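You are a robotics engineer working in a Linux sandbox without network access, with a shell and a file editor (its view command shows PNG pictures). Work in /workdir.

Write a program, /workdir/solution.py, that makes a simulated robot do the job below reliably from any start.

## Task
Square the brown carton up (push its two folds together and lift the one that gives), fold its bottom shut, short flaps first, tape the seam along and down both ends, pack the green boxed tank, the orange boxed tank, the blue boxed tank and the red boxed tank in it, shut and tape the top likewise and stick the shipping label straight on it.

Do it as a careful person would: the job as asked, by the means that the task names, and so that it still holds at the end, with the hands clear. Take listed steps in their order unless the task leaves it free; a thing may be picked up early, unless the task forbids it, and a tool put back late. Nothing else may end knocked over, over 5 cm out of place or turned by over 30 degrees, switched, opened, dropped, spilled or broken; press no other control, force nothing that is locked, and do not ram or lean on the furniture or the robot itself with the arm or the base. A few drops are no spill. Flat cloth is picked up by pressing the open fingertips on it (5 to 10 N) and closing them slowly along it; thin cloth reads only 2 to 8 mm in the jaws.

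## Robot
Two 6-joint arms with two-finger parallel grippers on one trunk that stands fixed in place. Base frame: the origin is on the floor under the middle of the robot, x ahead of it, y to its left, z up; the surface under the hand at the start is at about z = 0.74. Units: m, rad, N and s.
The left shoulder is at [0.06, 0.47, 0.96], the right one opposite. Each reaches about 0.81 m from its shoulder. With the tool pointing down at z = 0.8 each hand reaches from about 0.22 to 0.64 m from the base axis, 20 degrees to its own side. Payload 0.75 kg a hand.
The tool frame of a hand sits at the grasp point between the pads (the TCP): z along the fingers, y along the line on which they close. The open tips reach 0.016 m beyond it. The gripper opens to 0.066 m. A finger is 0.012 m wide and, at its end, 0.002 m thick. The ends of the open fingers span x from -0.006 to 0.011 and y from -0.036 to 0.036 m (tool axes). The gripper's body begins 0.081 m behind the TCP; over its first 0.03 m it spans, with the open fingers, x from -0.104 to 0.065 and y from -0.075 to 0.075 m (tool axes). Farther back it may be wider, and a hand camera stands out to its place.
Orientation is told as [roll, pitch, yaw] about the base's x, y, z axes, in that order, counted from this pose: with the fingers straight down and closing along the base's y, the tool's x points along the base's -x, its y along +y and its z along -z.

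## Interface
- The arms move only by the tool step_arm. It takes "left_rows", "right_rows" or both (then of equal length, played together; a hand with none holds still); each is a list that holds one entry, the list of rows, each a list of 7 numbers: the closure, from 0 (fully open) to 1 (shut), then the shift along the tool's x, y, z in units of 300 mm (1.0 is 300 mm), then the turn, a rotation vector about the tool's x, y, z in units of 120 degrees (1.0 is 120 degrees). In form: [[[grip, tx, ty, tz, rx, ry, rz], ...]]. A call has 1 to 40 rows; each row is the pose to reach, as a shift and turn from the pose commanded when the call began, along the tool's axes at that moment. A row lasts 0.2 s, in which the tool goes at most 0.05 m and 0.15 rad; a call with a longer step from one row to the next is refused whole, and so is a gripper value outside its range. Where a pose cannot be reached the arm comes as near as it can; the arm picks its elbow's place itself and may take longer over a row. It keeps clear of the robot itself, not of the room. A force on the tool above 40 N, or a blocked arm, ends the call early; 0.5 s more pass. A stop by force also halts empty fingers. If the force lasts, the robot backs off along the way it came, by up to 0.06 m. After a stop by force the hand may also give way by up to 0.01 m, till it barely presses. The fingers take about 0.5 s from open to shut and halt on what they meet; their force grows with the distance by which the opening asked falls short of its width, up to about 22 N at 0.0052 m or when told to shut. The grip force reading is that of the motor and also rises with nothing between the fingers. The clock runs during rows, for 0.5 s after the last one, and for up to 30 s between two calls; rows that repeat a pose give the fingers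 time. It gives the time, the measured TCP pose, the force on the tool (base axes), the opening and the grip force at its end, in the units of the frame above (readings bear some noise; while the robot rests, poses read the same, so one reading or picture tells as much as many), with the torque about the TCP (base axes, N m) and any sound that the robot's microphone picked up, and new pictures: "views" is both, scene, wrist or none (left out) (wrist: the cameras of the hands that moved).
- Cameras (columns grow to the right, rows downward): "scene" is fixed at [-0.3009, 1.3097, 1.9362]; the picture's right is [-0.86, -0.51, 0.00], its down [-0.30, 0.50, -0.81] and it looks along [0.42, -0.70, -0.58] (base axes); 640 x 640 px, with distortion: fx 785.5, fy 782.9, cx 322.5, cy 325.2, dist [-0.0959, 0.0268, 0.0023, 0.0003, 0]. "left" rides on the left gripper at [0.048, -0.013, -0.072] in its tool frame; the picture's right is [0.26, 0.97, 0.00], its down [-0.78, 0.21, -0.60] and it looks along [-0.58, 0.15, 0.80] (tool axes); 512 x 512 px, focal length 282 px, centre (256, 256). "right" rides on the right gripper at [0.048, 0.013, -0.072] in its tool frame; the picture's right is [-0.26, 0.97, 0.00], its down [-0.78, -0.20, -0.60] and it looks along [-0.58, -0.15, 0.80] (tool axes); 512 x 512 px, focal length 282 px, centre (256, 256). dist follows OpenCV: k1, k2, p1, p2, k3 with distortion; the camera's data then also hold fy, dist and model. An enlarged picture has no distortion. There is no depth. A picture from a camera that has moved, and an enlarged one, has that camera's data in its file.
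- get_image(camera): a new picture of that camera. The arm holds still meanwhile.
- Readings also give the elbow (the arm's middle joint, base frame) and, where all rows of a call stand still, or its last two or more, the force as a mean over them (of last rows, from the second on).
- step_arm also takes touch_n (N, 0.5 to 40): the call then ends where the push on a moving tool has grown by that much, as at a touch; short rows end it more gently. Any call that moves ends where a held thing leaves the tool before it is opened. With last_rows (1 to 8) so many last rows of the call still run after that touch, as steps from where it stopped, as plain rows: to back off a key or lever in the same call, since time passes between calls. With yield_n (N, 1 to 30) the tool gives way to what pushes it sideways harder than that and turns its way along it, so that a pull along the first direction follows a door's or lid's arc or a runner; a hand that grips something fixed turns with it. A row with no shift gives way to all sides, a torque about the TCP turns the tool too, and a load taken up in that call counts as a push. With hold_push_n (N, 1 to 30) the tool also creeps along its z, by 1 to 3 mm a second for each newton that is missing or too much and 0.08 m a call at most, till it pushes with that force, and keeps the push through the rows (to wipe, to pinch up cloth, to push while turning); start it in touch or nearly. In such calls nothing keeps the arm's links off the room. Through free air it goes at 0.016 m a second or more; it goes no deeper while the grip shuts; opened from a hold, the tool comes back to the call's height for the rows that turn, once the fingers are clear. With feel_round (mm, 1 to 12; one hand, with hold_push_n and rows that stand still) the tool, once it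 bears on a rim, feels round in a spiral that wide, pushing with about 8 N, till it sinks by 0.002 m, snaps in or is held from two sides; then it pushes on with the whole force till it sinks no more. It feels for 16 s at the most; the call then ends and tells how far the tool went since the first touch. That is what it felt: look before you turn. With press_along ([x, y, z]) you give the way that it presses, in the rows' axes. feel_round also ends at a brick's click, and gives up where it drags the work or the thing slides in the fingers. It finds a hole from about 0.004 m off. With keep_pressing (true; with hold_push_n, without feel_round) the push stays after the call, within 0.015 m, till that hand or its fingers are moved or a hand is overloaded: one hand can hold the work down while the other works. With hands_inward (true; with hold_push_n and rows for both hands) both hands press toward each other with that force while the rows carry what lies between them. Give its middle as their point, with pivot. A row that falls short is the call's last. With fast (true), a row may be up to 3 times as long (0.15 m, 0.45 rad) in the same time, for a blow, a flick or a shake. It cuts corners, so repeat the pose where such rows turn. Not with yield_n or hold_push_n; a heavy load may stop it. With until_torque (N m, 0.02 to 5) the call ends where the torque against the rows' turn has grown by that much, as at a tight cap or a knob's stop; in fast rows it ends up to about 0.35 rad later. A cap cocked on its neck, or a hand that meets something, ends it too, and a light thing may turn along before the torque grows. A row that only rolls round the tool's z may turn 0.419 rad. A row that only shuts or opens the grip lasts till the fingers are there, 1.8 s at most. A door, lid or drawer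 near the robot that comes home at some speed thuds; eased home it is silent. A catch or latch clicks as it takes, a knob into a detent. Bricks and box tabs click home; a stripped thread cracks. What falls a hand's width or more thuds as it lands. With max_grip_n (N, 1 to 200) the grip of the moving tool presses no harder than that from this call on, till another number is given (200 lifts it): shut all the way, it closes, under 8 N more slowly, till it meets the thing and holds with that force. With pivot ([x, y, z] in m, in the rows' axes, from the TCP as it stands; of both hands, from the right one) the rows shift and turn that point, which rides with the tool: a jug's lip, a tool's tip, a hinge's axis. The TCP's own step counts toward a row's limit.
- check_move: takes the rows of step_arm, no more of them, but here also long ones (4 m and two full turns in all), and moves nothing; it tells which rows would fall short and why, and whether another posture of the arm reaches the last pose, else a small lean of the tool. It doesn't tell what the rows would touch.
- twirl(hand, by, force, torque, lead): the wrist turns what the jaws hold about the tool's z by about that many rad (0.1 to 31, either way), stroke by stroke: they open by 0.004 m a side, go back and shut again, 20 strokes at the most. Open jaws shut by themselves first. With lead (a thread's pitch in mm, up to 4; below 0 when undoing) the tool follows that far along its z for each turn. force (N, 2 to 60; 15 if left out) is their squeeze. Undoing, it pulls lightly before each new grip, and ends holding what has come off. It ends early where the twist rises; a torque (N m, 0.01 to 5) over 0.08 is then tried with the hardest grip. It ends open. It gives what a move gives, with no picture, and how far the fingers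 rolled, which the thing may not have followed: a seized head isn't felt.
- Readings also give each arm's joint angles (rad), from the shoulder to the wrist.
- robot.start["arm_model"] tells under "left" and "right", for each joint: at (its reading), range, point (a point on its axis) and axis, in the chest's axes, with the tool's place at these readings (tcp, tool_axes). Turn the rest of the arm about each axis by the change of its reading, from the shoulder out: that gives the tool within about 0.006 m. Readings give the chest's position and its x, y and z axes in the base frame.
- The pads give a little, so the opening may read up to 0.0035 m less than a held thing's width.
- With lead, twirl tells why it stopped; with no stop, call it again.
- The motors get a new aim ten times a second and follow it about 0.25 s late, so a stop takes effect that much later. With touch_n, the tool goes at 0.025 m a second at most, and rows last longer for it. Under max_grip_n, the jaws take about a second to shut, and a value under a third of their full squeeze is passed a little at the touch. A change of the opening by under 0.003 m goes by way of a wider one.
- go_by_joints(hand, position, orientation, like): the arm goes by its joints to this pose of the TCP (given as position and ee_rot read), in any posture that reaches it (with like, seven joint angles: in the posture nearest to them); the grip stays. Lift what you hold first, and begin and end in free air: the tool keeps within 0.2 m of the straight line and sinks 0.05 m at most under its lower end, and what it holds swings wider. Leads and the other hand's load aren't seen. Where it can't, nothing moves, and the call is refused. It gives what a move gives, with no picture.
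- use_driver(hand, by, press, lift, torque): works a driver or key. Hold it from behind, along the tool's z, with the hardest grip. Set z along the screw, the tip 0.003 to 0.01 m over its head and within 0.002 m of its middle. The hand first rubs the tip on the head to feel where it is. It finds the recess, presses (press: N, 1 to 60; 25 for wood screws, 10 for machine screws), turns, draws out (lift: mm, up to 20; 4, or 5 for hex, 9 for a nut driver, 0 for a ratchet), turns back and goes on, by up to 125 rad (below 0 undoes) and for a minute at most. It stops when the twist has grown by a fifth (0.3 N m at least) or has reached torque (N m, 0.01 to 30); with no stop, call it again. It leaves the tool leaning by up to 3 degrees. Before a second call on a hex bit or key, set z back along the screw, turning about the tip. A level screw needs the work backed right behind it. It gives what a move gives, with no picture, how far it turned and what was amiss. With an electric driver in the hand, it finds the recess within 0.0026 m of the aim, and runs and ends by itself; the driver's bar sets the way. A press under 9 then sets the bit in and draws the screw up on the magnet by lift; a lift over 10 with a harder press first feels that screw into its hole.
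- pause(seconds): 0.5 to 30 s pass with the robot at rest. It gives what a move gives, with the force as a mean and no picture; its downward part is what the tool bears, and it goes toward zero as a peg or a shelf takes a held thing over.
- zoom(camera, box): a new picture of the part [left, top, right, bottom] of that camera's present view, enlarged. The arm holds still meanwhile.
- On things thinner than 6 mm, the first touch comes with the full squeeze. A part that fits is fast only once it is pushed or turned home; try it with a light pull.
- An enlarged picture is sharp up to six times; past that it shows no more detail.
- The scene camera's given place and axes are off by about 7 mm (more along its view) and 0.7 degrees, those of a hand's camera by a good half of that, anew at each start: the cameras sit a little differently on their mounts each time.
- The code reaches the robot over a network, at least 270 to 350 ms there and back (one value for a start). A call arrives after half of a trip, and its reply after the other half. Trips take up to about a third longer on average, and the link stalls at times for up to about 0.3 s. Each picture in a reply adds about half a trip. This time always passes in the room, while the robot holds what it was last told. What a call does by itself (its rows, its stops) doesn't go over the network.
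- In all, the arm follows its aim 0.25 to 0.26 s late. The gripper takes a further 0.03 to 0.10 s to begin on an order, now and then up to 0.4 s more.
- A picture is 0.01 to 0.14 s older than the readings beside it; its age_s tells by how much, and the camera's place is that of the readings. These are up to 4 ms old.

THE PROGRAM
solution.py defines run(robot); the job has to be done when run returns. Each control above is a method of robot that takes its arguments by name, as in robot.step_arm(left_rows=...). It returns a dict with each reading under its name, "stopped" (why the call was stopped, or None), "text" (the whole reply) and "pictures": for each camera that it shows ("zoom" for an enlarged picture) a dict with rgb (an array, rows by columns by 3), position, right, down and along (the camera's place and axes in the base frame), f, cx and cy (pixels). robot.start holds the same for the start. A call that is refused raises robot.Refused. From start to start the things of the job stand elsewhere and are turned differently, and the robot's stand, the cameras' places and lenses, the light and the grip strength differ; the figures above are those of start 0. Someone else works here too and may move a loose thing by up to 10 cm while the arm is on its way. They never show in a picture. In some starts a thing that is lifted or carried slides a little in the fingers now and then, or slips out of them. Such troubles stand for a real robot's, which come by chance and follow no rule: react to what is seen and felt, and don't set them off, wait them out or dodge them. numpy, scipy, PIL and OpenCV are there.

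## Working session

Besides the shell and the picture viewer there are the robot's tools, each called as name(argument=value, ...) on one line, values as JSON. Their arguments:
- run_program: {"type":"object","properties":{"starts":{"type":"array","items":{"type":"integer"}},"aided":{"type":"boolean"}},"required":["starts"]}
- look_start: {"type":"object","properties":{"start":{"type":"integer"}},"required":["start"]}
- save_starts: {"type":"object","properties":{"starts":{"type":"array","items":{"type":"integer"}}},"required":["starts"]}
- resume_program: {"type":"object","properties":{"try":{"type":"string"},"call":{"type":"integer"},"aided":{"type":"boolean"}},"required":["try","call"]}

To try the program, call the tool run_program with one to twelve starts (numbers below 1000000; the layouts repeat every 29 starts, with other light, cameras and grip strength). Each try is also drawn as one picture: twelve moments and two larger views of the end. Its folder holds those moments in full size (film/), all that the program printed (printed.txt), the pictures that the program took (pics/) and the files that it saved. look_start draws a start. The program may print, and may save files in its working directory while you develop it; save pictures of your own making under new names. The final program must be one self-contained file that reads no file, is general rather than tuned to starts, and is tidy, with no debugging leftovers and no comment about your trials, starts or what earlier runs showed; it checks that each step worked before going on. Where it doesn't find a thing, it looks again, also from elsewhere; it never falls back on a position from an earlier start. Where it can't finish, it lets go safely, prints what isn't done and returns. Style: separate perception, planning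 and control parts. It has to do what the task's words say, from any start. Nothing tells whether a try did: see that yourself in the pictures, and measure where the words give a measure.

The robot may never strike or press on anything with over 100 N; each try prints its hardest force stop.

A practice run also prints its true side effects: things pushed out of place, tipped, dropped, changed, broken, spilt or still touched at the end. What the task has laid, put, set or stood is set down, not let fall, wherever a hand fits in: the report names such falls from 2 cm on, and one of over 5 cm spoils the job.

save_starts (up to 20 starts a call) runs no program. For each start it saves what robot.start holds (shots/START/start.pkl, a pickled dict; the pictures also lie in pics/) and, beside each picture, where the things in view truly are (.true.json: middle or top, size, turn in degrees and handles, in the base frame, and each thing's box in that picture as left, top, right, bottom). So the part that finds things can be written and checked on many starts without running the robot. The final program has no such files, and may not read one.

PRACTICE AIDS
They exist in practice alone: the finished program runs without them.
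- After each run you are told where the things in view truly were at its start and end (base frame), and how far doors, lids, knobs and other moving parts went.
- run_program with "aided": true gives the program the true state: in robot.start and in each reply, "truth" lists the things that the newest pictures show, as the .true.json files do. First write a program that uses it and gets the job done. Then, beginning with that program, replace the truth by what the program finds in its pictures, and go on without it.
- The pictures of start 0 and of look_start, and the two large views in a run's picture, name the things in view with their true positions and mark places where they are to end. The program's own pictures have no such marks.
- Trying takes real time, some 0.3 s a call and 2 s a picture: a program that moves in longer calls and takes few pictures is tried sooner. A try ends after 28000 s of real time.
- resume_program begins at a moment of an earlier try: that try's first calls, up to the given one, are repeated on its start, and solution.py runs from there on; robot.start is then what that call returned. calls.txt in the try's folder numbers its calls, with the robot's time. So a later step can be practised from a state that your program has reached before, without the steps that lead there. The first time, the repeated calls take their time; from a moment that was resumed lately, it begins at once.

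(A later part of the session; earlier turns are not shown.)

run_program(starts=[133,134,135,136,137,138,139,142,143], aided=false)

```text
start 133: the program ran to its end; ended at 1124 s after 519 calls; force stops 0; side effects: none; picture: runs/082_start133/film.png
truly, at the start (base frame, m): brown carton middle [0.388, 0.067, 0.742], turned -97.0 degrees; boxed tank middle [0.338, 0.277, 0.761], turned -7.0 degrees; brown carton inside top [0.344, 0.073, 0.823], turned -97.0 degrees; boxed tank middle [0.332, 0.389, 0.761], turned 172.0 degrees; boxed tank middle [0.479, 0.264, 0.761], turned -25.0 degrees; boxed tank middle [0.476, 0.402, 0.761], turned 106.0 degrees; shipping label middle [0.599, -0.458, 0.815], turned -85.0 degrees; brown carton left bottom flap middle [0.307, 0.123, 0.748], turned to 0.0 degrees (shut 90.0, open 0.0); brown carton left wall middle [0.394, 0.112, 0.748], turned to 2.0 degrees (shut 90.0, open 0.0); brown carton back bottom flap middle [0.278, -0.08, 0.751], turned to 0.0 degrees (shut 90.0, open 0.0); brown carton back wall middle [0.369, -0.092, 0.751], turned to 178.0 degrees (shut 90.0, open 0.0); brown carton front bottom flap middle [0.298, 0.079, 0.742], turned to 0.0 degrees (shut 90.0, open 0.0); brown carton right bottom flap middle [0.276, -0.125, 0.745], turned to -0.0 degrees (shut 90.0, open 0.0); brown carton left top flap middle [0.481, 0.101, 0.748], turned to 0.0 degrees (shut 90.0, open 0.0); brown carton right wall middle [0.363, -0.136, 0.745], turned to 2.0 degrees (shut 90.0, open 0.0); brown carton back top flap middle [0.459, -0.103, 0.751], turned to 0.0 degrees (shut 90.0, open 0.0)
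truly, at the end (base frame, m): brown carton middle [0.346, -0.123, 0.792], turned 138.0 degrees; shipping label middle [0.392, -0.102, 0.845], turned 47.0 degrees; spray mask middle [0.375, 0.62, 0.754], turned -89.0 degrees; spray mask middle [0.445, 0.62, 0.754], turned -88.0 degrees; spray mask middle [0.515, 0.62, 0.754], turned -92.0 degrees; green t-shirt middle [0.251, -0.755, 0.778], its own corners (two of the hem, then the upper outer ends) [[0.281, -0.777, 0.745], [0.223, -0.767, 0.745], [0.156, -0.786, 0.745], [0.301, -0.711, 0.745]], the middle of its top edge [0.216, -0.75, 0.804], 18% lying open; shirt basket middle [0.24, -0.76, 0.77], turned 0.0 degrees
truly, parts that move: brown carton left bottom flap turns from 90 (shut) to 0 (open) degrees: 0 at the start, 0 to 126.3 on the way, 89.7 at the end; brown carton left wall turns from 90 (shut) to 0 (open) degrees: 2 at the start, 2 to 135 on the way, 87.6 at the end; brown carton back bottom flap turns from 90 (shut) to 0 (open) degrees: 0 at the start, 0 to 90.3 on the way, 90 at the end; brown carton back wall turns from 90 (shut) to 0 (open) degrees: 178 at the start, 45 to 178 on the way, 92.4 at the end; brown carton front bottom flap turns from 90 (shut) to 0 (open) degrees: 0 at the start, -1.4 to 90.3 on the way, 90 at the end; brown carton right bottom flap turns from 90 (shut) to 0 (open) degrees: -0 at the start, -0 to 127.6 on the way, 89.7 at the end; brown carton left top flap turns from 90 (shut) to 0 (open) degrees: 0 at the start, 0 to 125.3 on the way, 89.8 at the end; brown carton right wall turns from 90 (shut) to 0 (open) degrees: 2 at the start, 2 to 135 on the way, 87.6 at the end
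The carton is packed, taped and labelled.

start 134: the program ran to its end; ended at 1177 s after 559 calls; force stops 0; side effects: none; picture: runs/082_start134/film.png
truly, at the start (base frame, m): brown carton middle [0.413, -0.104, 0.742], turned -71.0 degrees; boxed tank middle [0.314, 0.117, 0.761], turned 139.0 degrees; brown carton inside top [0.371, -0.118, 0.823], turned -71.0 degrees; boxed tank middle [0.35, 0.261, 0.761], turned -52.0 degrees; boxed tank middle [0.487, 0.116, 0.761], turned 8.0 degrees; boxed tank middle [0.5, 0.227, 0.761], turned -97.0 degrees; shipping label middle [0.54, -0.617, 0.815], turned -83.0 degrees; brown carton left bottom flap middle [0.315, -0.09, 0.748], turned to 0.0 degrees (shut 90.0, open 0.0); brown carton front bottom flap middle [0.327, -0.134, 0.742], turned to 0.0 degrees (shut 90.0, open 0.0); brown carton left wall middle [0.398, -0.061, 0.748], turned to 2.0 degrees (shut 90.0, open 0.0); brown carton back bottom flap middle [0.38, -0.285, 0.751], turned to 0.0 degrees (shut 90.0, open 0.0); brown carton back wall middle [0.466, -0.254, 0.751], turned to 178.0 degrees (shut 90.0, open 0.0); brown carton left top flap middle [0.48, -0.032, 0.748], turned to 0.0 degrees (shut 90.0, open 0.0); brown carton front top flap middle [0.499, -0.073, 0.742], turned to 0.0 degrees (shut 90.0, open 0.0); brown carton back top flap middle [0.552, -0.224, 0.751], turned to 0.0 degrees (shut 90.0, open 0.0); leaflet middle [0.682, 0.09, 0.873], turned -89.0 degrees
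truly, at the end (base frame, m): brown carton middle [0.343, -0.134, 0.792], turned 137.0 degrees; shipping label middle [0.393, -0.117, 0.845], turned 47.0 degrees; spray mask middle [0.375, 0.47, 0.754], turned -89.0 degrees; spray mask middle [0.445, 0.47, 0.754], turned -88.0 degrees; spacer sleeve middle [0.359, 0.675, 0.764], turned 90.0 degrees; red tape gun middle [0.465, -0.452, 0.769], turned -12.0 degrees; spray mask middle [0.515, 0.47, 0.754], turned -92.0 degrees; label feeder middle [0.566, -0.613, 0.777], turned -83.0 degrees; spray mask middle [0.585, 0.47, 0.754], turned -90.0 degrees
truly, parts that move: brown carton left bottom flap turns from 90 (shut) to 0 (open) degrees: 0 at the start, -0.2 to 126.3 on the way, 89.7 at the end; brown carton front bottom flap turns from 90 (shut) to 0 (open) degrees: 0 at the start, -1.5 to 90.3 on the way, 90 at the end; brown carton left wall turns from 90 (shut) to 0 (open) degrees: 2 at the start, 2 to 135 on the way, 89.4 at the end; brown carton back bottom flap turns from 90 (shut) to 0 (open) degrees: 0 at the start, 0 to 90.3 on the way, 90 at the end; brown carton back wall turns from 90 (shut) to 0 (open) degrees: 178 at the start, 45 to 178 on the way, 90.6 at the end; brown carton left top flap turns from 90 (shut) to 0 (open) degrees: 0 at the start, -0.3 to 124.6 on the way, 89.9 at the end; brown carton front top flap turns from 90 (shut) to 0 (open) degrees: 0 at the start, -34.3 to 90.3 on the way, 90.1 at the end; brown carton back top flap turns from 90 (shut) to 0 (open) degrees: 0 at the start, -33.9 to 90.3 on the way, 90.1 at the end
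The carton is packed, taped and labelled.

start 135: the program ran to its end; ended at 1191 s after 552 calls; force stops 0; side effects: none; picture: runs/082_start135/film.png
truly, at the start (base frame, m): brown carton middle [0.376, 0.035, 0.742], turned -84.0 degrees; boxed tank middle [0.357, 0.232, 0.761], turned 18.0 degrees; brown carton inside top [0.332, 0.03, 0.823], turned -84.0 degrees; boxed tank middle [0.334, 0.351, 0.761], turned -35.0 degrees; boxed tank middle [0.498, 0.268, 0.761], turned -138.0 degrees; boxed tank middle [0.487, 0.397, 0.761], turned -177.0 degrees; shipping label middle [0.616, -0.524, 0.815], turned -76.0 degrees; brown carton left wall middle [0.371, 0.08, 0.748], turned to 2.0 degrees (shut 90.0, open 0.0); brown carton left top flap middle [0.458, 0.09, 0.748], turned to 0.0 degrees (shut 90.0, open 0.0); brown carton left bottom flap middle [0.284, 0.07, 0.748], turned to 0.0 degrees (shut 90.0, open 0.0); brown carton back bottom flap middle [0.303, -0.134, 0.751], turned to 0.0 degrees (shut 90.0, open 0.0); brown carton front top flap middle [0.467, 0.045, 0.742], turned to 0.0 degrees (shut 90.0, open 0.0); brown carton front bottom flap middle [0.285, 0.025, 0.742], turned to 0.0 degrees (shut 90.0, open 0.0); brown carton back wall middle [0.394, -0.124, 0.751], turned to 178.0 degrees (shut 90.0, open 0.0); leaflet middle [0.689, 0.211, 0.873], turned -89.0 degrees; brown carton back top flap middle [0.485, -0.114, 0.751], turned to 0.0 degrees (shut 90.0, open 0.0)
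truly, at the end (base frame, m): brown carton middle [0.357, -0.129, 0.792], turned 138.0 degrees; shipping label middle [0.405, -0.112, 0.845], turned 47.0 degrees; spray mask middle [0.375, 0.57, 0.754], turned -89.0 degrees; spray mask middle [0.445, 0.57, 0.754], turned -88.0 degrees; red tape gun middle [0.5, -0.332, 0.769], turned 7.0 degrees; spray mask middle [0.585, 0.57, 0.754], turned -90.0 degrees
truly, parts that move: brown carton left wall turns from 90 (shut) to 0 (open) degrees: 2 at the start, 2 to 135 on the way, 88.6 at the end; brown carton left top flap turns from 90 (shut) to 0 (open) degrees: 0 at the start, 0 to 125.7 on the way, 89.9 at the end; brown carton left bottom flap turns from 90 (shut) to 0 (open) degrees: 0 at the start, -0.3 to 126.8 on the way, 89.7 at the end; brown carton back bottom flap turns from 90 (shut) to 0 (open) degrees: 0 at the start, -0.2 to 90.3 on the way, 90 at the end; brown carton front top flap turns from 90 (shut) to 0 (open) degrees: 0 at the start, -31.6 to 90.3 on the way, 90.2 at the end; brown carton front bottom flap turns from 90 (shut) to 0 (open) degrees: 0 at the start, -1.3 to 90.3 on the way, 90 at the end; brown carton back wall turns from 90 (shut) to 0 (open) degrees: 178 at the start, 45 to 178 on the way, 91.4 at the end; brown carton back top flap turns from 90 (shut) to 0 (open) degrees: 0 at the start, -35.1 to 90.3 on the way, 90 at the end
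The carton is packed, taped and labelled.

start 136: the program ran to its end; ended at 1208 s after 579 calls; force stops 0; side effects: none; picture: runs/082_start136/film.png
truly, at the start (base frame, m): brown carton middle [0.441, 0.056, 0.742], turned -83.0 degrees; boxed tank middle [0.482, 0.342, 0.761], turned -44.0 degrees; brown carton inside top [0.397, 0.05, 0.823], turned -83.0 degrees; boxed tank middle [0.33, 0.36, 0.761], turned -4.0 degrees; boxed tank middle [0.484, 0.231, 0.761], turned 178.0 degrees; boxed tank middle [0.465, 0.449, 0.761], turned -9.0 degrees; shipping label middle [0.594, -0.471, 0.815], turned -83.0 degrees; brown carton back bottom flap middle [0.369, -0.114, 0.751], turned to 0.0 degrees (shut 90.0, open 0.0); brown carton front bottom flap middle [0.35, 0.045, 0.742], turned to 0.0 degrees (shut 90.0, open 0.0); brown carton back wall middle [0.459, -0.103, 0.751], turned to 178.0 degrees (shut 90.0, open 0.0); brown carton left bottom flap middle [0.349, 0.09, 0.748], turned to 0.0 degrees (shut 90.0, open 0.0); brown carton left wall middle [0.436, 0.1, 0.748], turned to 2.0 degrees (shut 90.0, open 0.0); brown carton back top flap middle [0.55, -0.093, 0.751], turned to 0.0 degrees (shut 90.0, open 0.0); brown carton front top flap middle [0.532, 0.066, 0.742], turned to 0.0 degrees (shut 90.0, open 0.0); brown carton left top flap middle [0.523, 0.11, 0.748], turned to 0.0 degrees (shut 90.0, open 0.0); red tape gun middle [0.434, -0.296, 0.769], turned -3.0 degrees
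truly, at the end (base frame, m): brown carton middle [0.356, -0.129, 0.792], turned 137.0 degrees; shipping label middle [0.403, -0.111, 0.845], turned 47.0 degrees; spray mask middle [0.375, 0.62, 0.754], turned -89.0 degrees; spray mask middle [0.445, 0.62, 0.754], turned -88.0 degrees; spray mask middle [0.515, 0.62, 0.754], turned -92.0 degrees; green t-shirt middle [0.251, -0.754, 0.778], its own corners (two of the hem, then the upper outer ends) [[0.281, -0.777, 0.745], [0.223, -0.767, 0.745], [0.157, -0.786, 0.745], [0.302, -0.711, 0.745]], the middle of its top edge [0.216, -0.75, 0.804], 18% lying open; red tape gun middle [0.438, -0.299, 0.769], turned -4.0 degrees; label feeder middle [0.62, -0.468, 0.777], turned -83.0 degrees; shirt basket middle [0.24, -0.76, 0.77], turned 0.0 degrees
truly, parts that move: brown carton back bottom flap turns from 90 (shut) to 0 (open) degrees: 0 at the start, -0.7 to 90.3 on the way, 90 at the end; brown carton front bottom flap turns from 90 (shut) to 0 (open) degrees: 0 at the start, -1.4 to 90.3 on the way, 90 at the end; brown carton back wall turns from 90 (shut) to 0 (open) degrees: 178 at the start, 45 to 178 on the way, 92.4 at the end; brown carton left bottom flap turns from 90 (shut) to 0 (open) degrees: 0 at the start, 0 to 126 on the way, 89.7 at the end; brown carton left wall turns from 90 (shut) to 0 (open) degrees: 2 at the start, 2 to 135 on the way, 87.6 at the end; brown carton back top flap turns from 90 (shut) to 0 (open) degrees: 0 at the start, -32.7 to 90.3 on the way, 90 at the end; brown carton front top flap turns from 90 (shut) to 0 (open) degrees: 0 at the start, -33.3 to 90.3 on the way, 90.2 at the end; brown carton left top flap turns from 90 (shut) to 0 (open) degrees: 0 at the start,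 -0.9 to 121.1 on the way, 89.9 at the end
Setback: a hand has lost what it held.
Setback: a hand has lost what it held.
The carton is packed, taped and labelled.

start 137: the program ran to its end; ended at 1133 s after 542 calls; force stops 0; side effects: none; picture: runs/082_start137/film.png
truly, at the start (base frame, m): brown carton middle [0.49, 0.02, 0.742], turned -90.0 degrees; boxed tank middle [0.4, 0.225, 0.761], turned 3.0 degrees; brown carton inside top [0.445, 0.02, 0.823], turned -90.0 degrees; boxed tank middle [0.377, 0.334, 0.761], turned -171.0 degrees; boxed tank middle [0.547, 0.225, 0.761], turned -3.0 degrees; boxed tank middle [0.518, 0.382, 0.761], turned -9.0 degrees; shipping label middle [0.605, -0.5, 0.815], turned -90.0 degrees; brown carton back bottom flap middle [0.399, -0.14, 0.751], turned to 0.0 degrees (shut 90.0, open 0.0); brown carton front bottom flap middle [0.399, 0.02, 0.742], turned to 0.0 degrees (shut 90.0, open 0.0); brown carton left bottom flap middle [0.403, 0.065, 0.748], turned to 0.0 degrees (shut 90.0, open 0.0); brown carton back wall middle [0.49, -0.14, 0.751], turned to 178.0 degrees (shut 90.0, open 0.0); brown carton left wall middle [0.49, 0.065, 0.748], turned to 2.0 degrees (shut 90.0, open 0.0); brown carton back top flap middle [0.581, -0.14, 0.751], turned to 0.0 degrees (shut 90.0, open 0.0); brown carton front top flap middle [0.581, 0.02, 0.742], turned to 0.0 degrees (shut 90.0, open 0.0); brown carton left top flap middle [0.577, 0.065, 0.748], turned to 0.0 degrees (shut 90.0, open 0.0); red tape gun middle [0.509, -0.366, 0.769], turned 2.0 degrees
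truly, at the end (base frame, m): brown carton middle [0.349, -0.132, 0.792], turned 138.0 degrees; shipping label middle [0.392, -0.108, 0.845], turned 47.0 degrees; spray mask middle [0.425, 0.57, 0.754], turned -89.0 degrees; spray mask middle [0.495, 0.57, 0.754], turned -88.0 degrees; red tape gun middle [0.514, -0.368, 0.769], turned -4.0 degrees; spray mask middle [0.565, 0.57, 0.754], turned -92.0 degrees; green t-shirt middle [0.301, -0.804, 0.778], its own corners (two of the hem, then the upper outer ends) [[0.331, -0.827, 0.745], [0.273, -0.817, 0.745], [0.207, -0.836, 0.745], [0.352, -0.761, 0.745]], the middle of its top edge [0.266, -0.8, 0.804], 18% lying open
truly, parts that move: brown carton back bottom flap turns from 90 (shut) to 0 (open) degrees: 0 at the start, 0 to 90.3 on the way, 90 at the end; brown carton front bottom flap turns from 90 (shut) to 0 (open) degrees: 0 at the start, -1.5 to 90.3 on the way, 90 at the end; brown carton left bottom flap turns from 90 (shut) to 0 (open) degrees: 0 at the start, 0 to 126.5 on the way, 89.7 at the end; brown carton back wall turns from 90 (shut) to 0 (open) degrees: 178 at the start, 45 to 178 on the way, 92.4 at the end; brown carton left wall turns from 90 (shut) to 0 (open) degrees: 2 at the start, 2 to 135 on the way, 87.6 at the end; brown carton back top flap turns from 90 (shut) to 0 (open) degrees: 0 at the start, -33.3 to 90.3 on the way, 90.1 at the end; brown carton front top flap turns from 90 (shut) to 0 (open) degrees: 0 at the start, -34.5 to 90.3 on the way, 90.2 at the end; brown carton left top flap turns from 90 (shut) to 0 (open) degrees: 0 at the start, 0 to 125.4 on the way, 89.9 at the end
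Setback: a hand has lost what it held.
The carton is packed, taped and labelled.

start 138: the program ran to its end; ended at 1076 s after 510 calls; force stops 0; side effects: none; picture: runs/082_start138/film.png
truly, at the start (base frame, m): brown carton middle [0.466, 0.024, 0.742], turned -88.0 degrees; boxed tank middle [0.355, 0.235, 0.761], turned -19.0 degrees; brown carton inside top [0.421, 0.022, 0.823], turned -88.0 degrees; boxed tank middle [0.322, 0.358, 0.761], turned 109.0 degrees; boxed tank middle [0.498, 0.234, 0.761], turned 9.0 degrees; boxed tank middle [0.518, 0.353, 0.761], turned 94.0 degrees; shipping label middle [0.592, -0.53, 0.815], turned -85.0 degrees; brown carton back bottom flap middle [0.381, -0.14, 0.751], turned to 0.0 degrees (shut 90.0, open 0.0); brown carton front bottom flap middle [0.375, 0.02, 0.742], turned to 0.0 degrees (shut 90.0, open 0.0); brown carton left bottom flap middle [0.377, 0.065, 0.748], turned to 0.0 degrees (shut 90.0, open 0.0); spray mask middle [0.445, 0.57, 0.754], turned -88.0 degrees; spray mask middle [0.375, 0.57, 0.754], turned -89.0 degrees; leaflet middle [0.694, 0.21, 0.873], turned -90.0 degrees; spray mask middle [0.515, 0.57, 0.754], turned -92.0 degrees; brown carton left wall middle [0.464, 0.069, 0.748], turned to 2.0 degrees (shut 90.0, open 0.0); brown carton back wall middle [0.472, -0.136, 0.751], turned to 178.0 degrees (shut 90.0, open 0.0)
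truly, at the end (base frame, m): brown carton middle [0.352, -0.131, 0.792], turned 138.0 degrees; shipping label middle [0.394, -0.109, 0.845], turned 47.0 degrees; spray mask middle [0.375, 0.57, 0.754], turned -89.0 degrees; spray mask middle [0.445, 0.57, 0.754], turned -88.0 degrees; spray mask middle [0.515, 0.57, 0.754], turned -92.0 degrees; spray mask middle [0.585, 0.57, 0.754], turned -90.0 degrees; label feeder middle [0.618, -0.527, 0.777], turned -85.0 degrees
truly, parts that move: brown carton back bottom flap turns from 90 (shut) to 0 (open) degrees: 0 at the start, 0 to 90.3 on the way, 90 at the end; brown carton front bottom flap turns from 90 (shut) to 0 (open) degrees: 0 at the start, -1.3 to 90.3 on the way, 90 at the end; brown carton left bottom flap turns from 90 (shut) to 0 (open) degrees: 0 at the start, -0.4 to 126.8 on the way, 89.7 at the end; brown carton left wall turns from 90 (shut) to 0 (open) degrees: 2 at the start, 2 to 135 on the way, 87.6 at the end; brown carton back wall turns from 90 (shut) to 0 (open) degrees: 178 at the start, 45 to 178 on the way, 92.4 at the end; brown carton left top flap turns from 90 (shut) to 0 (open) degrees: 0 at the start, 0 to 124.1 on the way, 89.9 at the end; brown carton front top flap turns from 90 (shut) to 0 (open) degrees: 0 at the start, -33.9 to 90.3 on the way, 90.2 at the end; brown carton back top flap turns from 90 (shut) to 0 (open) degrees: 0 at the start, -34 to 90.3 on the way, 90.1 at the end
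The carton is packed, taped and labelled.

start 139: the program ran to its end; ended at 1144 s after 534 calls; force stops 0; side effects: none; picture: runs/082_start139/film.png
truly, at the start (base frame, m): brown carton middle [0.349, 0.083, 0.742], turned -77.0 degrees; boxed tank middle [0.362, 0.267, 0.761], turned 9.0 degrees; brown carton inside top [0.306, 0.073, 0.823], turned -77.0 degrees; boxed tank middle [0.301, 0.392, 0.761], turned -73.0 degrees; boxed tank middle [0.497, 0.275, 0.761], turned -3.0 degrees; boxed tank middle [0.474, 0.365, 0.761], turned 174.0 degrees; shipping label middle [0.623, -0.454, 0.815], turned -92.0 degrees; brown carton back bottom flap middle [0.296, -0.094, 0.751], turned to 0.0 degrees (shut 90.0, open 0.0); brown carton front bottom flap middle [0.26, 0.062, 0.742], turned to 0.0 degrees (shut 90.0, open 0.0); brown carton back wall middle [0.385, -0.073, 0.751], turned to 178.0 degrees (shut 90.0, open 0.0); brown carton left bottom flap middle [0.254, 0.107, 0.748], turned to 0.0 degrees (shut 90.0, open 0.0); brown carton left wall middle [0.339, 0.127, 0.748], turned to 2.0 degrees (shut 90.0, open 0.0); brown carton back top flap middle [0.474, -0.053, 0.751], turned to 0.0 degrees (shut 90.0, open 0.0); brown carton front top flap middle [0.438, 0.103, 0.742], turned to 0.0 degrees (shut 90.0, open 0.0); brown carton left top flap middle [0.424, 0.146, 0.748], turned to 0.0 degrees (shut 90.0, open 0.0); leaflet middle [0.684, 0.26, 0.873], turned -90.0 degrees
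truly, at the end (base frame, m): brown carton middle [0.35, -0.133, 0.792], turned 139.0 degrees; shipping label middle [0.392, -0.11, 0.845], turned 48.0 degrees; spray mask middle [0.375, 0.62, 0.754], turned -89.0 degrees; spray mask middle [0.445, 0.62, 0.754], turned -88.0 degrees; spray mask middle [0.515, 0.62, 0.754], turned -92.0 degrees; green t-shirt middle [0.251, -0.754, 0.778], its own corners (two of the hem, then the upper outer ends) [[0.281, -0.777, 0.745], [0.223, -0.767, 0.745], [0.157, -0.786, 0.745], [0.302, -0.711, 0.745]], the middle of its top edge [0.216, -0.75, 0.804], 18% lying open; red tape gun middle [0.463, -0.31, 0.769], turned 3.0 degrees
truly, parts that move: brown carton back bottom flap turns from 90 (shut) to 0 (open) degrees: 0 at the start, 0 to 90.3 on the way, 90 at the end; brown carton front bottom flap turns from 90 (shut) to 0 (open) degrees: 0 at the start, -1.5 to 90.3 on the way, 90 at the end; brown carton back wall turns from 90 (shut) to 0 (open) degrees: 178 at the start, 45 to 178 on the way, 92.4 at the end; brown carton left bottom flap turns from 90 (shut) to 0 (open) degrees: 0 at the start, -0.2 to 126.4 on the way, 89.7 at the end; brown carton left wall turns from 90 (shut) to 0 (open) degrees: 2 at the start, 2 to 135 on the way, 87.6 at the end; brown carton back top flap turns from 90 (shut) to 0 (open) degrees: 0 at the start, -33.8 to 90.3 on the way, 90.1 at the end; brown carton front top flap turns from 90 (shut) to 0 (open) degrees: 0 at the start, -33.2 to 90.3 on the way, 90.1 at the end; brown carton left top flap turns from 90 (shut) to 0 (open) degrees: 0 at the start, 0 to 124 on the way, 89.8 at the end
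The carton is packed, taped and labelled.

start 142: the program ran to its end; ended at 1296 s after 625 calls; force stops 0; side effects: none; picture: runs/082_start142/film.png
truly, at the start (base frame, m): brown carton middle [0.406, 0.049, 0.742], turned -101.0 degrees; boxed tank middle [0.486, 0.238, 0.761], turned 5.0 degrees; brown carton inside top [0.362, 0.058, 0.823], turned -101.0 degrees; boxed tank middle [0.343, 0.307, 0.761], turned -46.0 degrees; boxed tank middle [0.487, 0.354, 0.761], turned 158.0 degrees; boxed tank middle [0.394, 0.451, 0.761], turned -178.0 degrees; shipping label middle [0.539, -0.475, 0.815], turned -82.0 degrees; brown carton back wall middle [0.375, -0.108, 0.751], turned to 178.0 degrees (shut 90.0, open 0.0); brown carton back bottom flap middle [0.285, -0.09, 0.751], turned to 0.0 degrees (shut 90.0, open 0.0); brown carton right bottom flap middle [0.28, -0.135, 0.745], turned to -0.0 degrees (shut 90.0, open 0.0); brown carton back top flap middle [0.464, -0.126, 0.751], turned to 0.0 degrees (shut 90.0, open 0.0); brown carton front bottom flap middle [0.316, 0.067, 0.742], turned to 0.0 degrees (shut 90.0, open 0.0); brown carton left wall middle [0.415, 0.093, 0.748], turned to 2.0 degrees (shut 90.0, open 0.0); brown carton left bottom flap middle [0.329, 0.11, 0.748], turned to 0.0 degrees (shut 90.0, open 0.0); brown carton front top flap middle [0.495, 0.031, 0.742], turned to 0.0 degrees (shut 90.0, open 0.0); brown carton left top flap middle [0.5, 0.076, 0.748], turned to 0.0 degrees (shut 90.0, open 0.0)
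truly, at the end (base frame, m): brown carton middle [0.353, -0.106, 0.792], turned 136.0 degrees; shipping label middle [0.402, -0.088, 0.845], turned 47.0 degrees; spray mask middle [0.375, 0.62, 0.754], turned -89.0 degrees; spray mask middle [0.445, 0.62, 0.754], turned -88.0 degrees; label feeder middle [0.565, -0.471, 0.777], turned -82.0 degrees; green t-shirt middle [0.251, -0.755, 0.778], its own corners (two of the hem, then the upper outer ends) [[0.281, -0.777, 0.745], [0.223, -0.767, 0.745], [0.156, -0.786, 0.745], [0.301, -0.711, 0.745]], the middle of its top edge [0.216, -0.75, 0.804], 18% lying open; spray mask middle [0.515, 0.62, 0.754], turned -92.0 degrees; shirt basket middle [0.24, -0.76, 0.77], turned 0.0 degrees
truly, parts that move: brown carton back wall turns from 90 (shut) to 0 (open) degrees: 178 at the start, 45 to 178 on the way, 92.4 at the end; brown carton back bottom flap turns from 90 (shut) to 0 (open) degrees: 0 at the start, 0 to 90.3 on the way, 90 at the end; brown carton right bottom flap turns from 90 (shut) to 0 (open) degrees: -0 at the start, -0 to 127.5 on the way, 89.7 at the end; brown carton back top flap turns from 90 (shut) to 0 (open) degrees: 0 at the start, -32.3 to 90.3 on the way, 90 at the end; brown carton front bottom flap turns from 90 (shut) to 0 (open) degrees: 0 at the start, -1.2 to 90.3 on the way, 90 at the end; brown carton left wall turns from 90 (shut) to 0 (open) degrees: 2 at the start, 2 to 135 on the way, 87.6 at the end; brown carton left bottom flap turns from 90 (shut) to 0 (open) degrees: 0 at the start, -0.2 to 126.5 on the way, 89.7 at the end; brown carton front top flap turns from 90 (shut) to 0 (open) degrees: 0 at the start, -35.7 to 90.3 on the way, 90.1 at the end
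Setback: a hand has lost what it held.
Setback: a hand has lost what it held.
The carton is packed, taped and labelled.

start 143: the program ran to its end; ended at 1094 s after 517 calls; force stops 0; side effects: none; picture: runs/082_start143/film.png
truly, at the start (base frame, m): brown carton middle [0.49, 0.02, 0.742], turned -90.0 degrees; boxed tank middle [0.4, 0.225, 0.761], turned 3.0 degrees; brown carton inside top [0.445, 0.02, 0.823], turned -90.0 degrees; boxed tank middle [0.34, 0.344, 0.761], turned -98.0 degrees; boxed tank middle [0.551, 0.282, 0.761], turned 96.0 degrees; boxed tank middle [0.561, 0.408, 0.761], turned 11.0 degrees; shipping label middle [0.605, -0.5, 0.815], turned -90.0 degrees; brown carton left bottom flap middle [0.403, 0.065, 0.748], turned to 0.0 degrees (shut 90.0, open 0.0); brown carton left wall middle [0.49, 0.065, 0.748], turned to 2.0 degrees (shut 90.0, open 0.0); brown carton front bottom flap middle [0.399, 0.02, 0.742], turned to 0.0 degrees (shut 90.0, open 0.0); brown carton left top flap middle [0.577, 0.065, 0.748], turned to 0.0 degrees (shut 90.0, open 0.0); brown carton back bottom flap middle [0.399, -0.14, 0.751], turned to 0.0 degrees (shut 90.0, open 0.0); leaflet middle [0.734, 0.21, 0.873], turned -90.0 degrees; brown carton front top flap middle [0.581, 0.02, 0.742], turned to 0.0 degrees (shut 90.0, open 0.0); brown carton back wall middle [0.49, -0.14, 0.751], turned to 178.0 degrees (shut 90.0, open 0.0); spray mask middle [0.425, 0.57, 0.754], turned -89.0 degrees
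truly, at the end (base frame, m): brown carton middle [0.356, -0.132, 0.792], turned 138.0 degrees; shipping label middle [0.4, -0.112, 0.845], turned 48.0 degrees; spray mask middle [0.425, 0.57, 0.754], turned -89.0 degrees; spray mask middle [0.495, 0.57, 0.754], turned -88.0 degrees; spray mask middle [0.565, 0.57, 0.754], turned -92.0 degrees; red tape gun middle [0.511, -0.367, 0.769], turned 1.0 degrees; spacer sleeve middle [0.409, 0.775, 0.764], turned 90.0 degrees; green t-shirt middle [0.301, -0.805, 0.778], its own corners (two of the hem, then the upper outer ends) [[0.331, -0.827, 0.745], [0.273, -0.817, 0.745], [0.206, -0.836, 0.745], [0.351, -0.761, 0.745]], the middle of its top edge [0.266, -0.8, 0.804], 18% lying open
truly, parts that move: brown carton left bottom flap turns from 90 (shut) to 0 (open) degrees: 0 at the start, -0.2 to 127.1 on the way, 89.7 at the end; brown carton left wall turns from 90 (shut) to 0 (open) degrees: 2 at the start, 2 to 135 on the way, 89 at the end; brown carton front bottom flap turns from 90 (shut) to 0 (open) degrees: 0 at the start, -1.6 to 90.3 on the way, 90 at the end; brown carton left top flap turns from 90 (shut) to 0 (open) degrees: 0 at the start, 0 to 124.6 on the way, 89.9 at the end; brown carton back bottom flap turns from 90 (shut) to 0 (open) degrees: 0 at the start, 0 to 90.3 on the way, 90 at the end; brown carton front top flap turns from 90 (shut) to 0 (open) degrees: 0 at the start, -33.1 to 90.3 on the way, 90.2 at the end; brown carton back wall turns from 90 (shut) to 0 (open) degrees: 178 at the start, 45 to 178 on the way, 91 at the end; brown carton back top flap turns from 90 (shut) to 0 (open) degrees: 0 at the start, -32.8 to 90.3 on the way, 90.1 at the end
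The carton is packed, taped and labelled.
```

```bash
cd /workdir; for d in runs/082_start*; do echo "$d: $(tr '\n' ' ' < $d/printed.txt | cut -c1-400)"; done
```

```text
runs/082_start133: The carton is packed, taped and labelled. 
runs/082_start134: The carton is packed, taped and labelled. 
runs/082_start135: The carton is packed, taped and labelled. 
runs/082_start136: Setback: a hand has lost what it held. Setback: a hand has lost what it held. The carton is packed, taped and labelled. 
runs/082_start137: Setback: a hand has lost what it held. The carton is packed, taped and labelled. 
runs/082_start138: The carton is packed, taped and labelled. 
runs/082_start139: The carton is packed, taped and labelled. 
runs/082_start142: Setback: a hand has lost what it held. Setback: a hand has lost what it held. The carton is packed, taped and labelled. 
runs/082_start143: The carton is packed, taped and labelled. 
```

```bash
cd /workdir; cat ver.py | head -30; S=230 ./ver.py 082 133 134 135 136 137 138 139 142 143; python3 -c "
from PIL import Image; print(Image.open('/tmp/m.png').size)"
```

```text
#!/usr/bin/env python3
"""ver.py RUN start... : per start bottom tape (2), packed, top tape (2), label"""
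import sys,glob,json,os,cv2,numpy as np
run=sys.argv[1]; S=int(os.environ.get('S',300)); rows=[]
for st in sys.argv[2:]:
    d=f'runs/{run}_start{st}/pics'
    fs=sorted(glob.glob(d+'/*.png')); items=[]
    for f in fs:
        n,c=os.path.basename(f)[:-4].split('_')[:2]
        j=json.load(open(f[:-4]+'.json')); items.append((int(n),c,f,j))
    def al(j):
        for k in ('along','looks_along','forward'):
            if k in j: return np.array(j[k])
        raise KeyError(j.keys())
    checks=[i for i,(n,c,f,j) in enumerate(items) if c=='right' and i and items[i-1][1]=='left' and 2<=n-items[i-1][0]<=4 and al(j)[1]>0.7 and abs(al(j)[2]+0.57)<0.15]
    pick=[]
    print(st,[items[i][0] for i in checks])
    if checks:
        cut=[k for k in range(1,len(checks)) if items[checks[k]][0]-items[checks[k-1]][0]>150]
        b=checks[cut[0]-1] if cut else checks[-1]; t=checks[-1]
        pairs=[i for i in range(b,len(items)-1) if items[i][1]=='left' and items[i+1][1]=='right' and items[i+1][0]-items[i][0]==1]
        gaps=[(pairs[k]-pairs[k-1],pairs[k]) for k in range(1,len(pairs)) if not cut or pairs[k]<checks[cut[0]]]
        p=max(gaps)[1] if gaps else b
        pick=[b-1,b,p+1,t-1,t,len(items)-1]
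    ims=[]
    for i in pick or range(-6,0):
        im=cv2.resize(cv2.imread(items[i][2]),(S,S),interpolation=cv2.INTER_AREA)
        cv2.putText(im,f'{st}:{items[i][0]}{items[i][1][0]}',(3,14),0,0.45,(0,255,255),1); ims.append(im)
    rows.append(np.hstack(ims))
cv2.imwrite('/tmp/m.png',np.vstack(rows))
133 [250, 520]
134 [297, 561]
135 [292, 557]
136 [300, 585]
137 [262, 541]
138 [248, 512]
139 [267, 537]
142 [296, 623]
143 [249, 516]
(1380, 2070)
```

View /tmp/m.png

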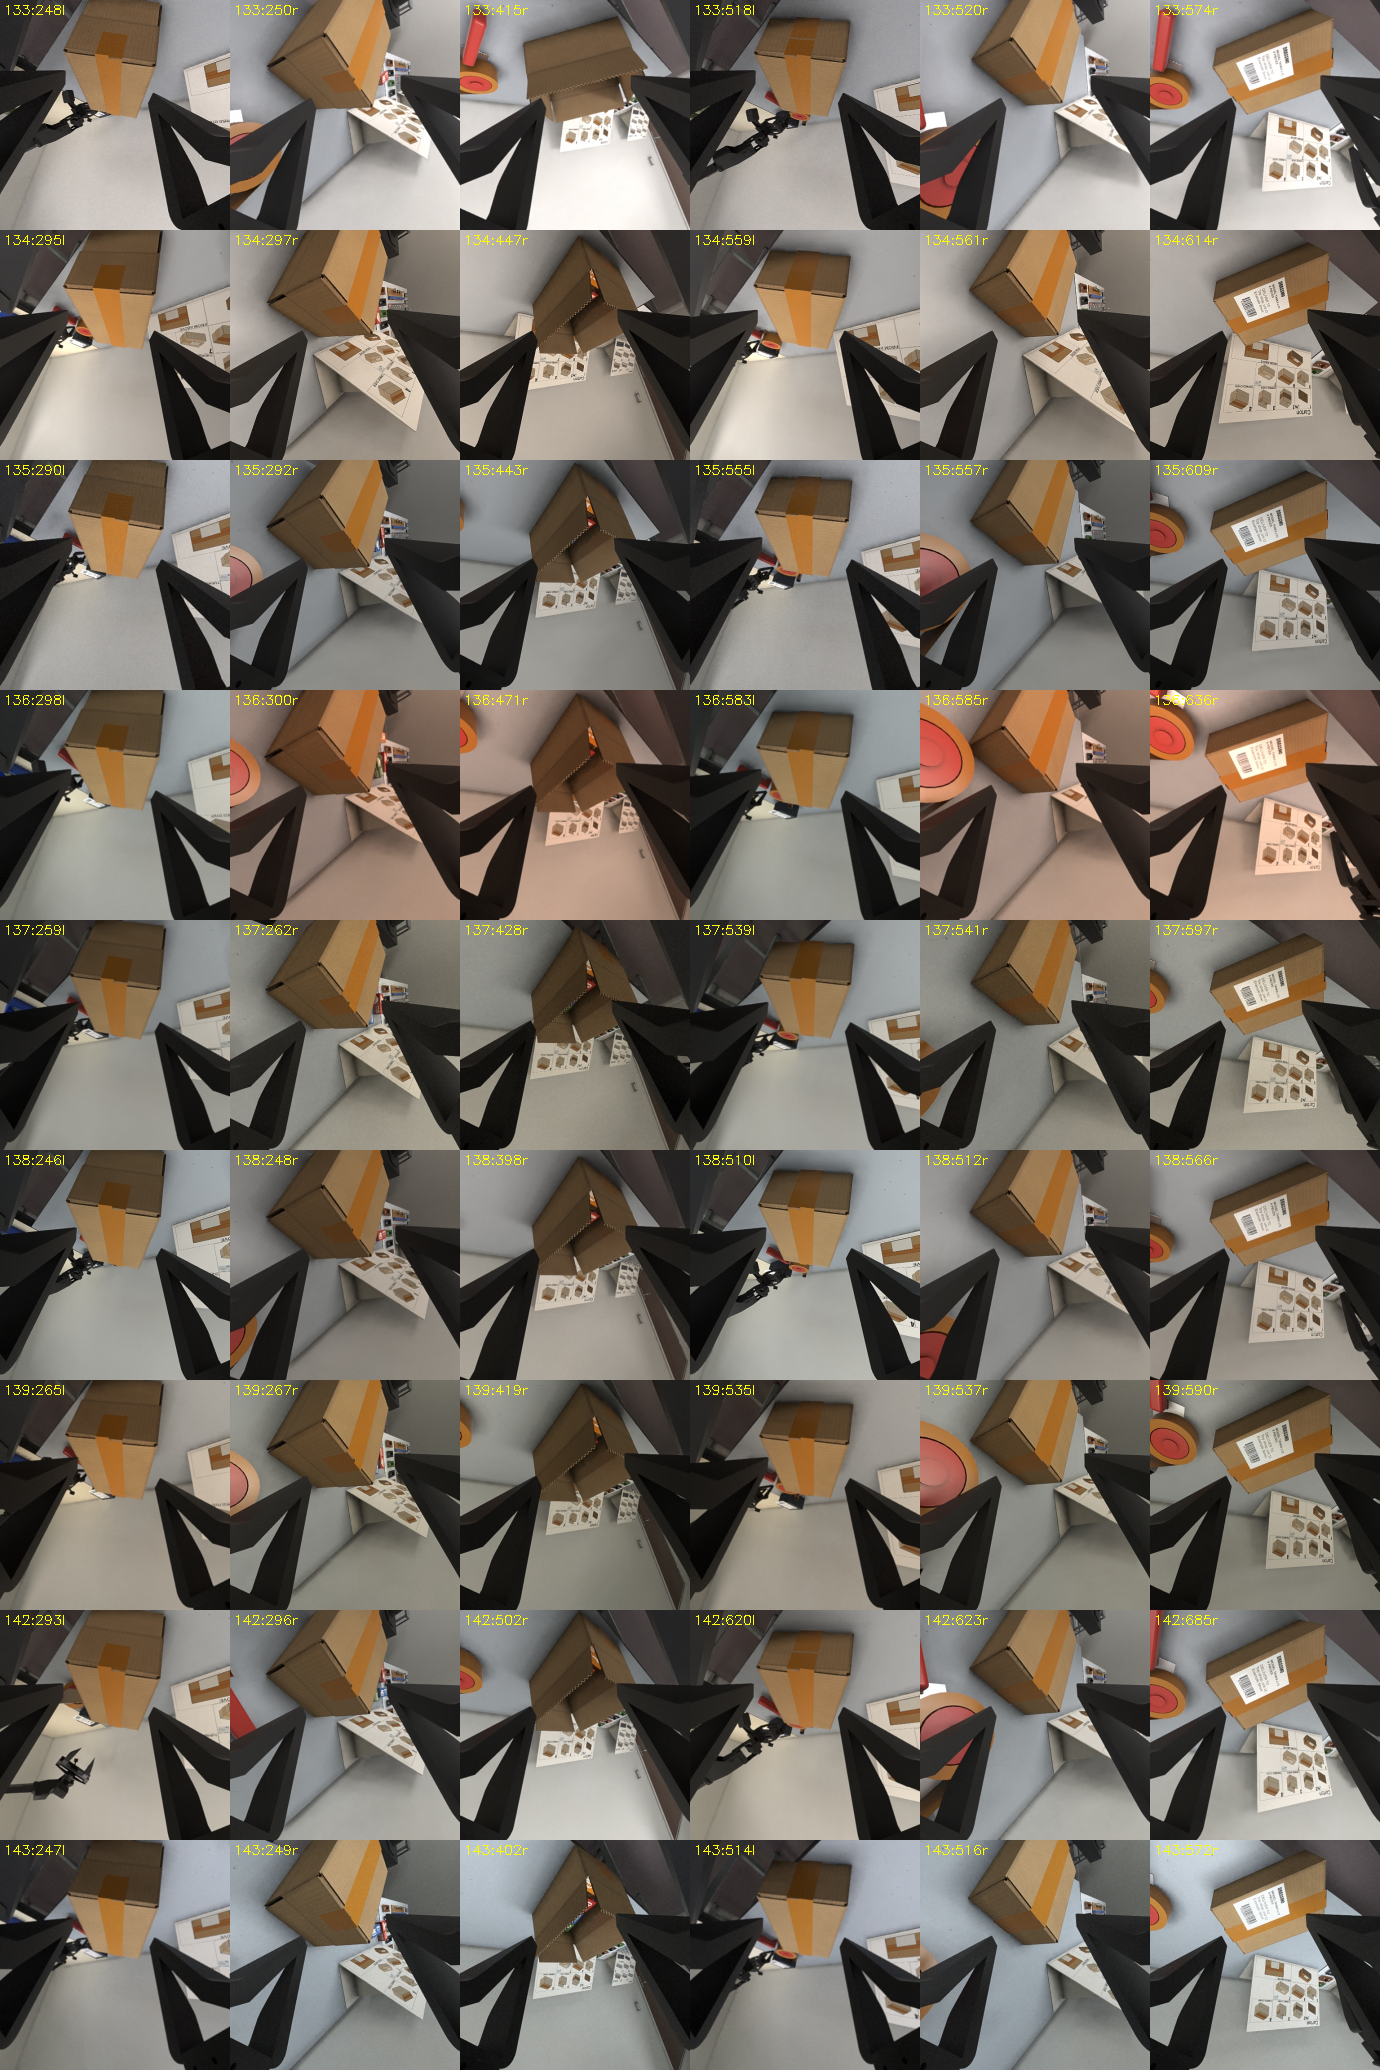

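run_program(starts=[140,141,144], aided=false)

```text
start 140: the program ran to its end; ended at 1159 s after 556 calls; force stops 1, the hardest at 40 N; side effects: none; picture: runs/083_start140/film.png
truly, at the start (base frame, m): brown carton middle [0.457, -0.084, 0.742], turned -92.0 degrees; boxed tank middle [0.354, 0.106, 0.761], turned 0.0 degrees; brown carton inside top [0.413, -0.082, 0.823], turned -92.0 degrees; boxed tank middle [0.478, 0.3, 0.761], turned -4.0 degrees; boxed tank middle [0.508, 0.102, 0.761], turned 7.0 degrees; boxed tank middle [0.505, 0.216, 0.761], turned 4.0 degrees; shipping label middle [0.673, -0.521, 0.815], turned -76.0 degrees; brown carton left bottom flap middle [0.372, -0.035, 0.748], turned to 0.0 degrees (shut 90.0, open 0.0); brown carton left wall middle [0.459, -0.039, 0.748], turned to 2.0 degrees (shut 90.0, open 0.0); brown carton front bottom flap middle [0.366, -0.08, 0.742], turned to 0.0 degrees (shut 90.0, open 0.0); brown carton left top flap middle [0.547, -0.043, 0.748], turned to 0.0 degrees (shut 90.0, open 0.0); leaflet middle [0.689, 0.116, 0.873], turned -89.0 degrees; brown carton back bottom flap middle [0.359, -0.24, 0.751], turned to 0.0 degrees (shut 90.0, open 0.0); brown carton front top flap middle [0.549, -0.088, 0.742], turned to 0.0 degrees (shut 90.0, open 0.0); brown carton back wall middle [0.45, -0.244, 0.751], turned to 178.0 degrees (shut 90.0, open 0.0); spray mask middle [0.375, 0.47, 0.754], turned -89.0 degrees
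truly, at the end (base frame, m): brown carton middle [0.348, -0.13, 0.792], turned 138.0 degrees; shipping label middle [0.393, -0.111, 0.845], turned 48.0 degrees; spray mask middle [0.375, 0.47, 0.754], turned -89.0 degrees; red tape gun middle [0.45, -0.461, 0.769], turned -6.0 degrees; spray mask middle [0.445, 0.47, 0.754], turned -88.0 degrees; spacer sleeve middle [0.359, 0.675, 0.764], turned 90.0 degrees; spray mask middle [0.515, 0.47, 0.754], turned -92.0 degrees; spray mask middle [0.585, 0.47, 0.754], turned -90.0 degrees
truly, parts that move: brown carton left bottom flap turns from 90 (shut) to 0 (open) degrees: 0 at the start, 0 to 125.6 on the way, 89.7 at the end; brown carton left wall turns from 90 (shut) to 0 (open) degrees: 2 at the start, 2 to 135 on the way, 88.7 at the end; brown carton front bottom flap turns from 90 (shut) to 0 (open) degrees: 0 at the start, -1.3 to 90.3 on the way, 90 at the end; brown carton left top flap turns from 90 (shut) to 0 (open) degrees: 0 at the start, -0.1 to 126.9 on the way, 89.9 at the end; brown carton back bottom flap turns from 90 (shut) to 0 (open) degrees: 0 at the start, 0 to 90.3 on the way, 90 at the end; brown carton front top flap turns from 90 (shut) to 0 (open) degrees: 0 at the start, -34.8 to 90.3 on the way, 90.1 at the end; brown carton back wall turns from 90 (shut) to 0 (open) degrees: 178 at the start, 45 to 178 on the way, 91.3 at the end; brown carton back top flap turns from 90 (shut) to 0 (open) degrees: 0 at the start, -32.5 to 90.3 on the way, 90 at the end
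Setback: stopped in row 1 (left hand): the force on the tool passed its limit at 40 N (the readings are from after the stop); the commanded pose is now the measured one.
The carton is packed, taped and labelled.

start 141: the program ran to its end; ended at 1118 s after 517 calls; force stops 0; side effects: none; picture: runs/083_start141/film.png
truly, at the start (base frame, m): brown carton middle [0.48, -0.047, 0.742], turned -88.0 degrees; boxed tank middle [0.437, 0.191, 0.761], turned -22.0 degrees; brown carton inside top [0.435, -0.049, 0.823], turned -88.0 degrees; boxed tank middle [0.498, 0.318, 0.761], turned -142.0 degrees; boxed tank middle [0.595, 0.174, 0.761], turned 42.0 degrees; boxed tank middle [0.632, 0.364, 0.761], turned 73.0 degrees; shipping label middle [0.599, -0.579, 0.815], turned -89.0 degrees; brown carton back bottom flap middle [0.394, -0.21, 0.751], turned to 0.0 degrees (shut 90.0, open 0.0); brown carton front bottom flap middle [0.389, -0.05, 0.742], turned to 0.0 degrees (shut 90.0, open 0.0); brown carton left bottom flap middle [0.391, -0.005, 0.748], turned to 0.0 degrees (shut 90.0, open 0.0); spacer sleeve middle [0.459, 0.725, 0.764], turned 90.0 degrees; brown carton back wall middle [0.485, -0.207, 0.751], turned to 178.0 degrees (shut 90.0, open 0.0); brown carton left wall middle [0.478, -0.002, 0.748], turned to 2.0 degrees (shut 90.0, open 0.0); parts board middle [0.485, 0.86, 0.747], turned -90.0 degrees; clamp bar middle [0.513, 0.86, 0.758], turned -90.0 degrees; brown carton back top flap middle [0.577, -0.204, 0.751], turned to 0.0 degrees (shut 90.0, open 0.0)
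truly, at the end (base frame, m): brown carton middle [0.363, -0.132, 0.792], turned 137.0 degrees; shipping label middle [0.409, -0.112, 0.845], turned 47.0 degrees; spray mask middle [0.475, 0.52, 0.754], turned -89.0 degrees; spray mask middle [0.545, 0.52, 0.754], turned -88.0 degrees; spacer sleeve middle [0.459, 0.725, 0.764], turned 90.0 degrees
truly, parts that move: brown carton back bottom flap turns from 90 (shut) to 0 (open) degrees: 0 at the start, 0 to 90.3 on the way, 90 at the end; brown carton front bottom flap turns from 90 (shut) to 0 (open) degrees: 0 at the start, -1.8 to 90.3 on the way, 90 at the end; brown carton left bottom flap turns from 90 (shut) to 0 (open) degrees: 0 at the start, 0 to 126.9 on the way, 89.7 at the end; brown carton back wall turns from 90 (shut) to 0 (open) degrees: 178 at the start, 45 to 178 on the way, 92 at the end; brown carton left wall turns from 90 (shut) to 0 (open) degrees: 2 at the start, 2 to 135 on the way, 88 at the end; brown carton back top flap turns from 90 (shut) to 0 (open) degrees: 0 at the start, -34.7 to 90.3 on the way, 90.1 at the end; brown carton left top flap turns from 90 (shut) to 0 (open) degrees: 0 at the start, 0 to 123.7 on the way, 89.9 at the end; brown carton front top flap turns from 90 (shut) to 0 (open) degrees: 0 at the start, -34.2 to 90.3 on the way, 90.1 at the end
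The carton is packed, taped and labelled.

start 144: the program ran to its end; ended at 1176 s after 537 calls; force stops 0; side effects: none; picture: runs/083_start144/film.png
truly, at the start (base frame, m): brown carton middle [0.461, 0.011, 0.742], turned -82.0 degrees; boxed tank middle [0.45, 0.231, 0.761], turned 54.0 degrees; brown carton inside top [0.417, 0.005, 0.823], turned -82.0 degrees; boxed tank middle [0.449, 0.369, 0.761], turned 129.0 degrees; boxed tank middle [0.593, 0.264, 0.761], turned 17.0 degrees; boxed tank middle [0.583, 0.392, 0.761], turned 14.0 degrees; shipping label middle [0.614, -0.515, 0.815], turned -96.0 degrees; spacer sleeve middle [0.459, 0.775, 0.764], turned 90.0 degrees; brown carton front bottom flap middle [0.37, -0.001, 0.742], turned to 0.0 degrees (shut 90.0, open 0.0); brown carton back bottom flap middle [0.392, -0.16, 0.751], turned to 0.0 degrees (shut 90.0, open 0.0); brown carton left bottom flap middle [0.368, 0.044, 0.748], turned to 0.0 degrees (shut 90.0, open 0.0); parts board middle [0.485, 0.91, 0.747], turned -90.0 degrees; spray mask middle [0.475, 0.57, 0.754], turned -89.0 degrees; clamp bar middle [0.513, 0.91, 0.758], turned -90.0 degrees; brown carton back wall middle [0.483, -0.147, 0.751], turned to 178.0 degrees (shut 90.0, open 0.0); brown carton left wall middle [0.455, 0.056, 0.748], turned to 2.0 degrees (shut 90.0, open 0.0)
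truly, at the end (base frame, m): brown carton middle [0.361, -0.134, 0.792], turned 137.0 degrees; shipping label middle [0.407, -0.113, 0.845], turned 47.0 degrees; spray mask middle [0.475, 0.57, 0.754], turned -89.0 degrees; spray mask middle [0.545, 0.57, 0.754], turned -88.0 degrees; green t-shirt middle [0.351, -0.805, 0.778], its own corners (two of the hem, then the upper outer ends) [[0.381, -0.827, 0.745], [0.323, -0.817, 0.745], [0.256, -0.836, 0.745], [0.401, -0.761, 0.745]], the middle of its top edge [0.316, -0.8, 0.804], 18% lying open
truly, parts that move: brown carton front bottom flap turns from 90 (shut) to 0 (open) degrees: 0 at the start, -1.5 to 90.3 on the way, 90 at the end; brown carton back bottom flap turns from 90 (shut) to 0 (open) degrees: 0 at the start, 0 to 90.3 on the way, 90 at the end; brown carton left bottom flap turns from 90 (shut) to 0 (open) degrees: 0 at the start, 0 to 125.6 on the way, 89.7 at the end; brown carton back wall turns from 90 (shut) to 0 (open) degrees: 178 at the start, 45 to 178 on the way, 90.7 at the end; brown carton left wall turns from 90 (shut) to 0 (open) degrees: 2 at the start, 2 to 135 on the way, 89.3 at the end; brown carton left top flap turns from 90 (shut) to 0 (open) degrees: 0 at the start, 0 to 124.9 on the way, 89.8 at the end; brown carton front top flap turns from 90 (shut) to 0 (open) degrees: 0 at the start, -35.2 to 90.3 on the way, 90.1 at the end; brown carton back top flap turns from 90 (shut) to 0 (open) degrees: 0 at the start, -36 to 90.3 on the way, 90.1 at the end
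Setback: a hand has lost what it held.
The carton is packed, taped and labelled.
```

```bash
cd /workdir; for d in runs/083_start*; do echo "$d: $(tr '\n' ' ' < $d/printed.txt | cut -c1-400)"; done; S=230 ./ver.py 083 140 141 144; python3 - <<'E'
import glob,cv2,numpy as np
ims=[]
for d in sorted(glob.glob('runs/08[23]_start*')):
    im=cv2.imread(sorted(glob.glob(d+'/film/*.png'))[-1])[:,120:520].copy(); cv2.putText(im,d[-3:],(5,20),0,.6,(0,255,255),2); ims.append(im)
cv2.imwrite('/tmp/m2.png',np.vstack([np.hstack(ims[k:k+4]) for k in (0,4,8)]))
E
```

```text
runs/083_start140: Setback: stopped in row 1 (left hand): the force on the tool passed its limit at 40 N (the readings are from after the stop); the commanded pose is now the measured one. The carton is packed, taped and labelled. 
runs/083_start141: The carton is packed, taped and labelled. 
runs/083_start144: Setback: a hand has lost what it held. The carton is packed, taped and labelled. 
140 [297, 559]
141 [265, 521]
144 [263, 538]
```

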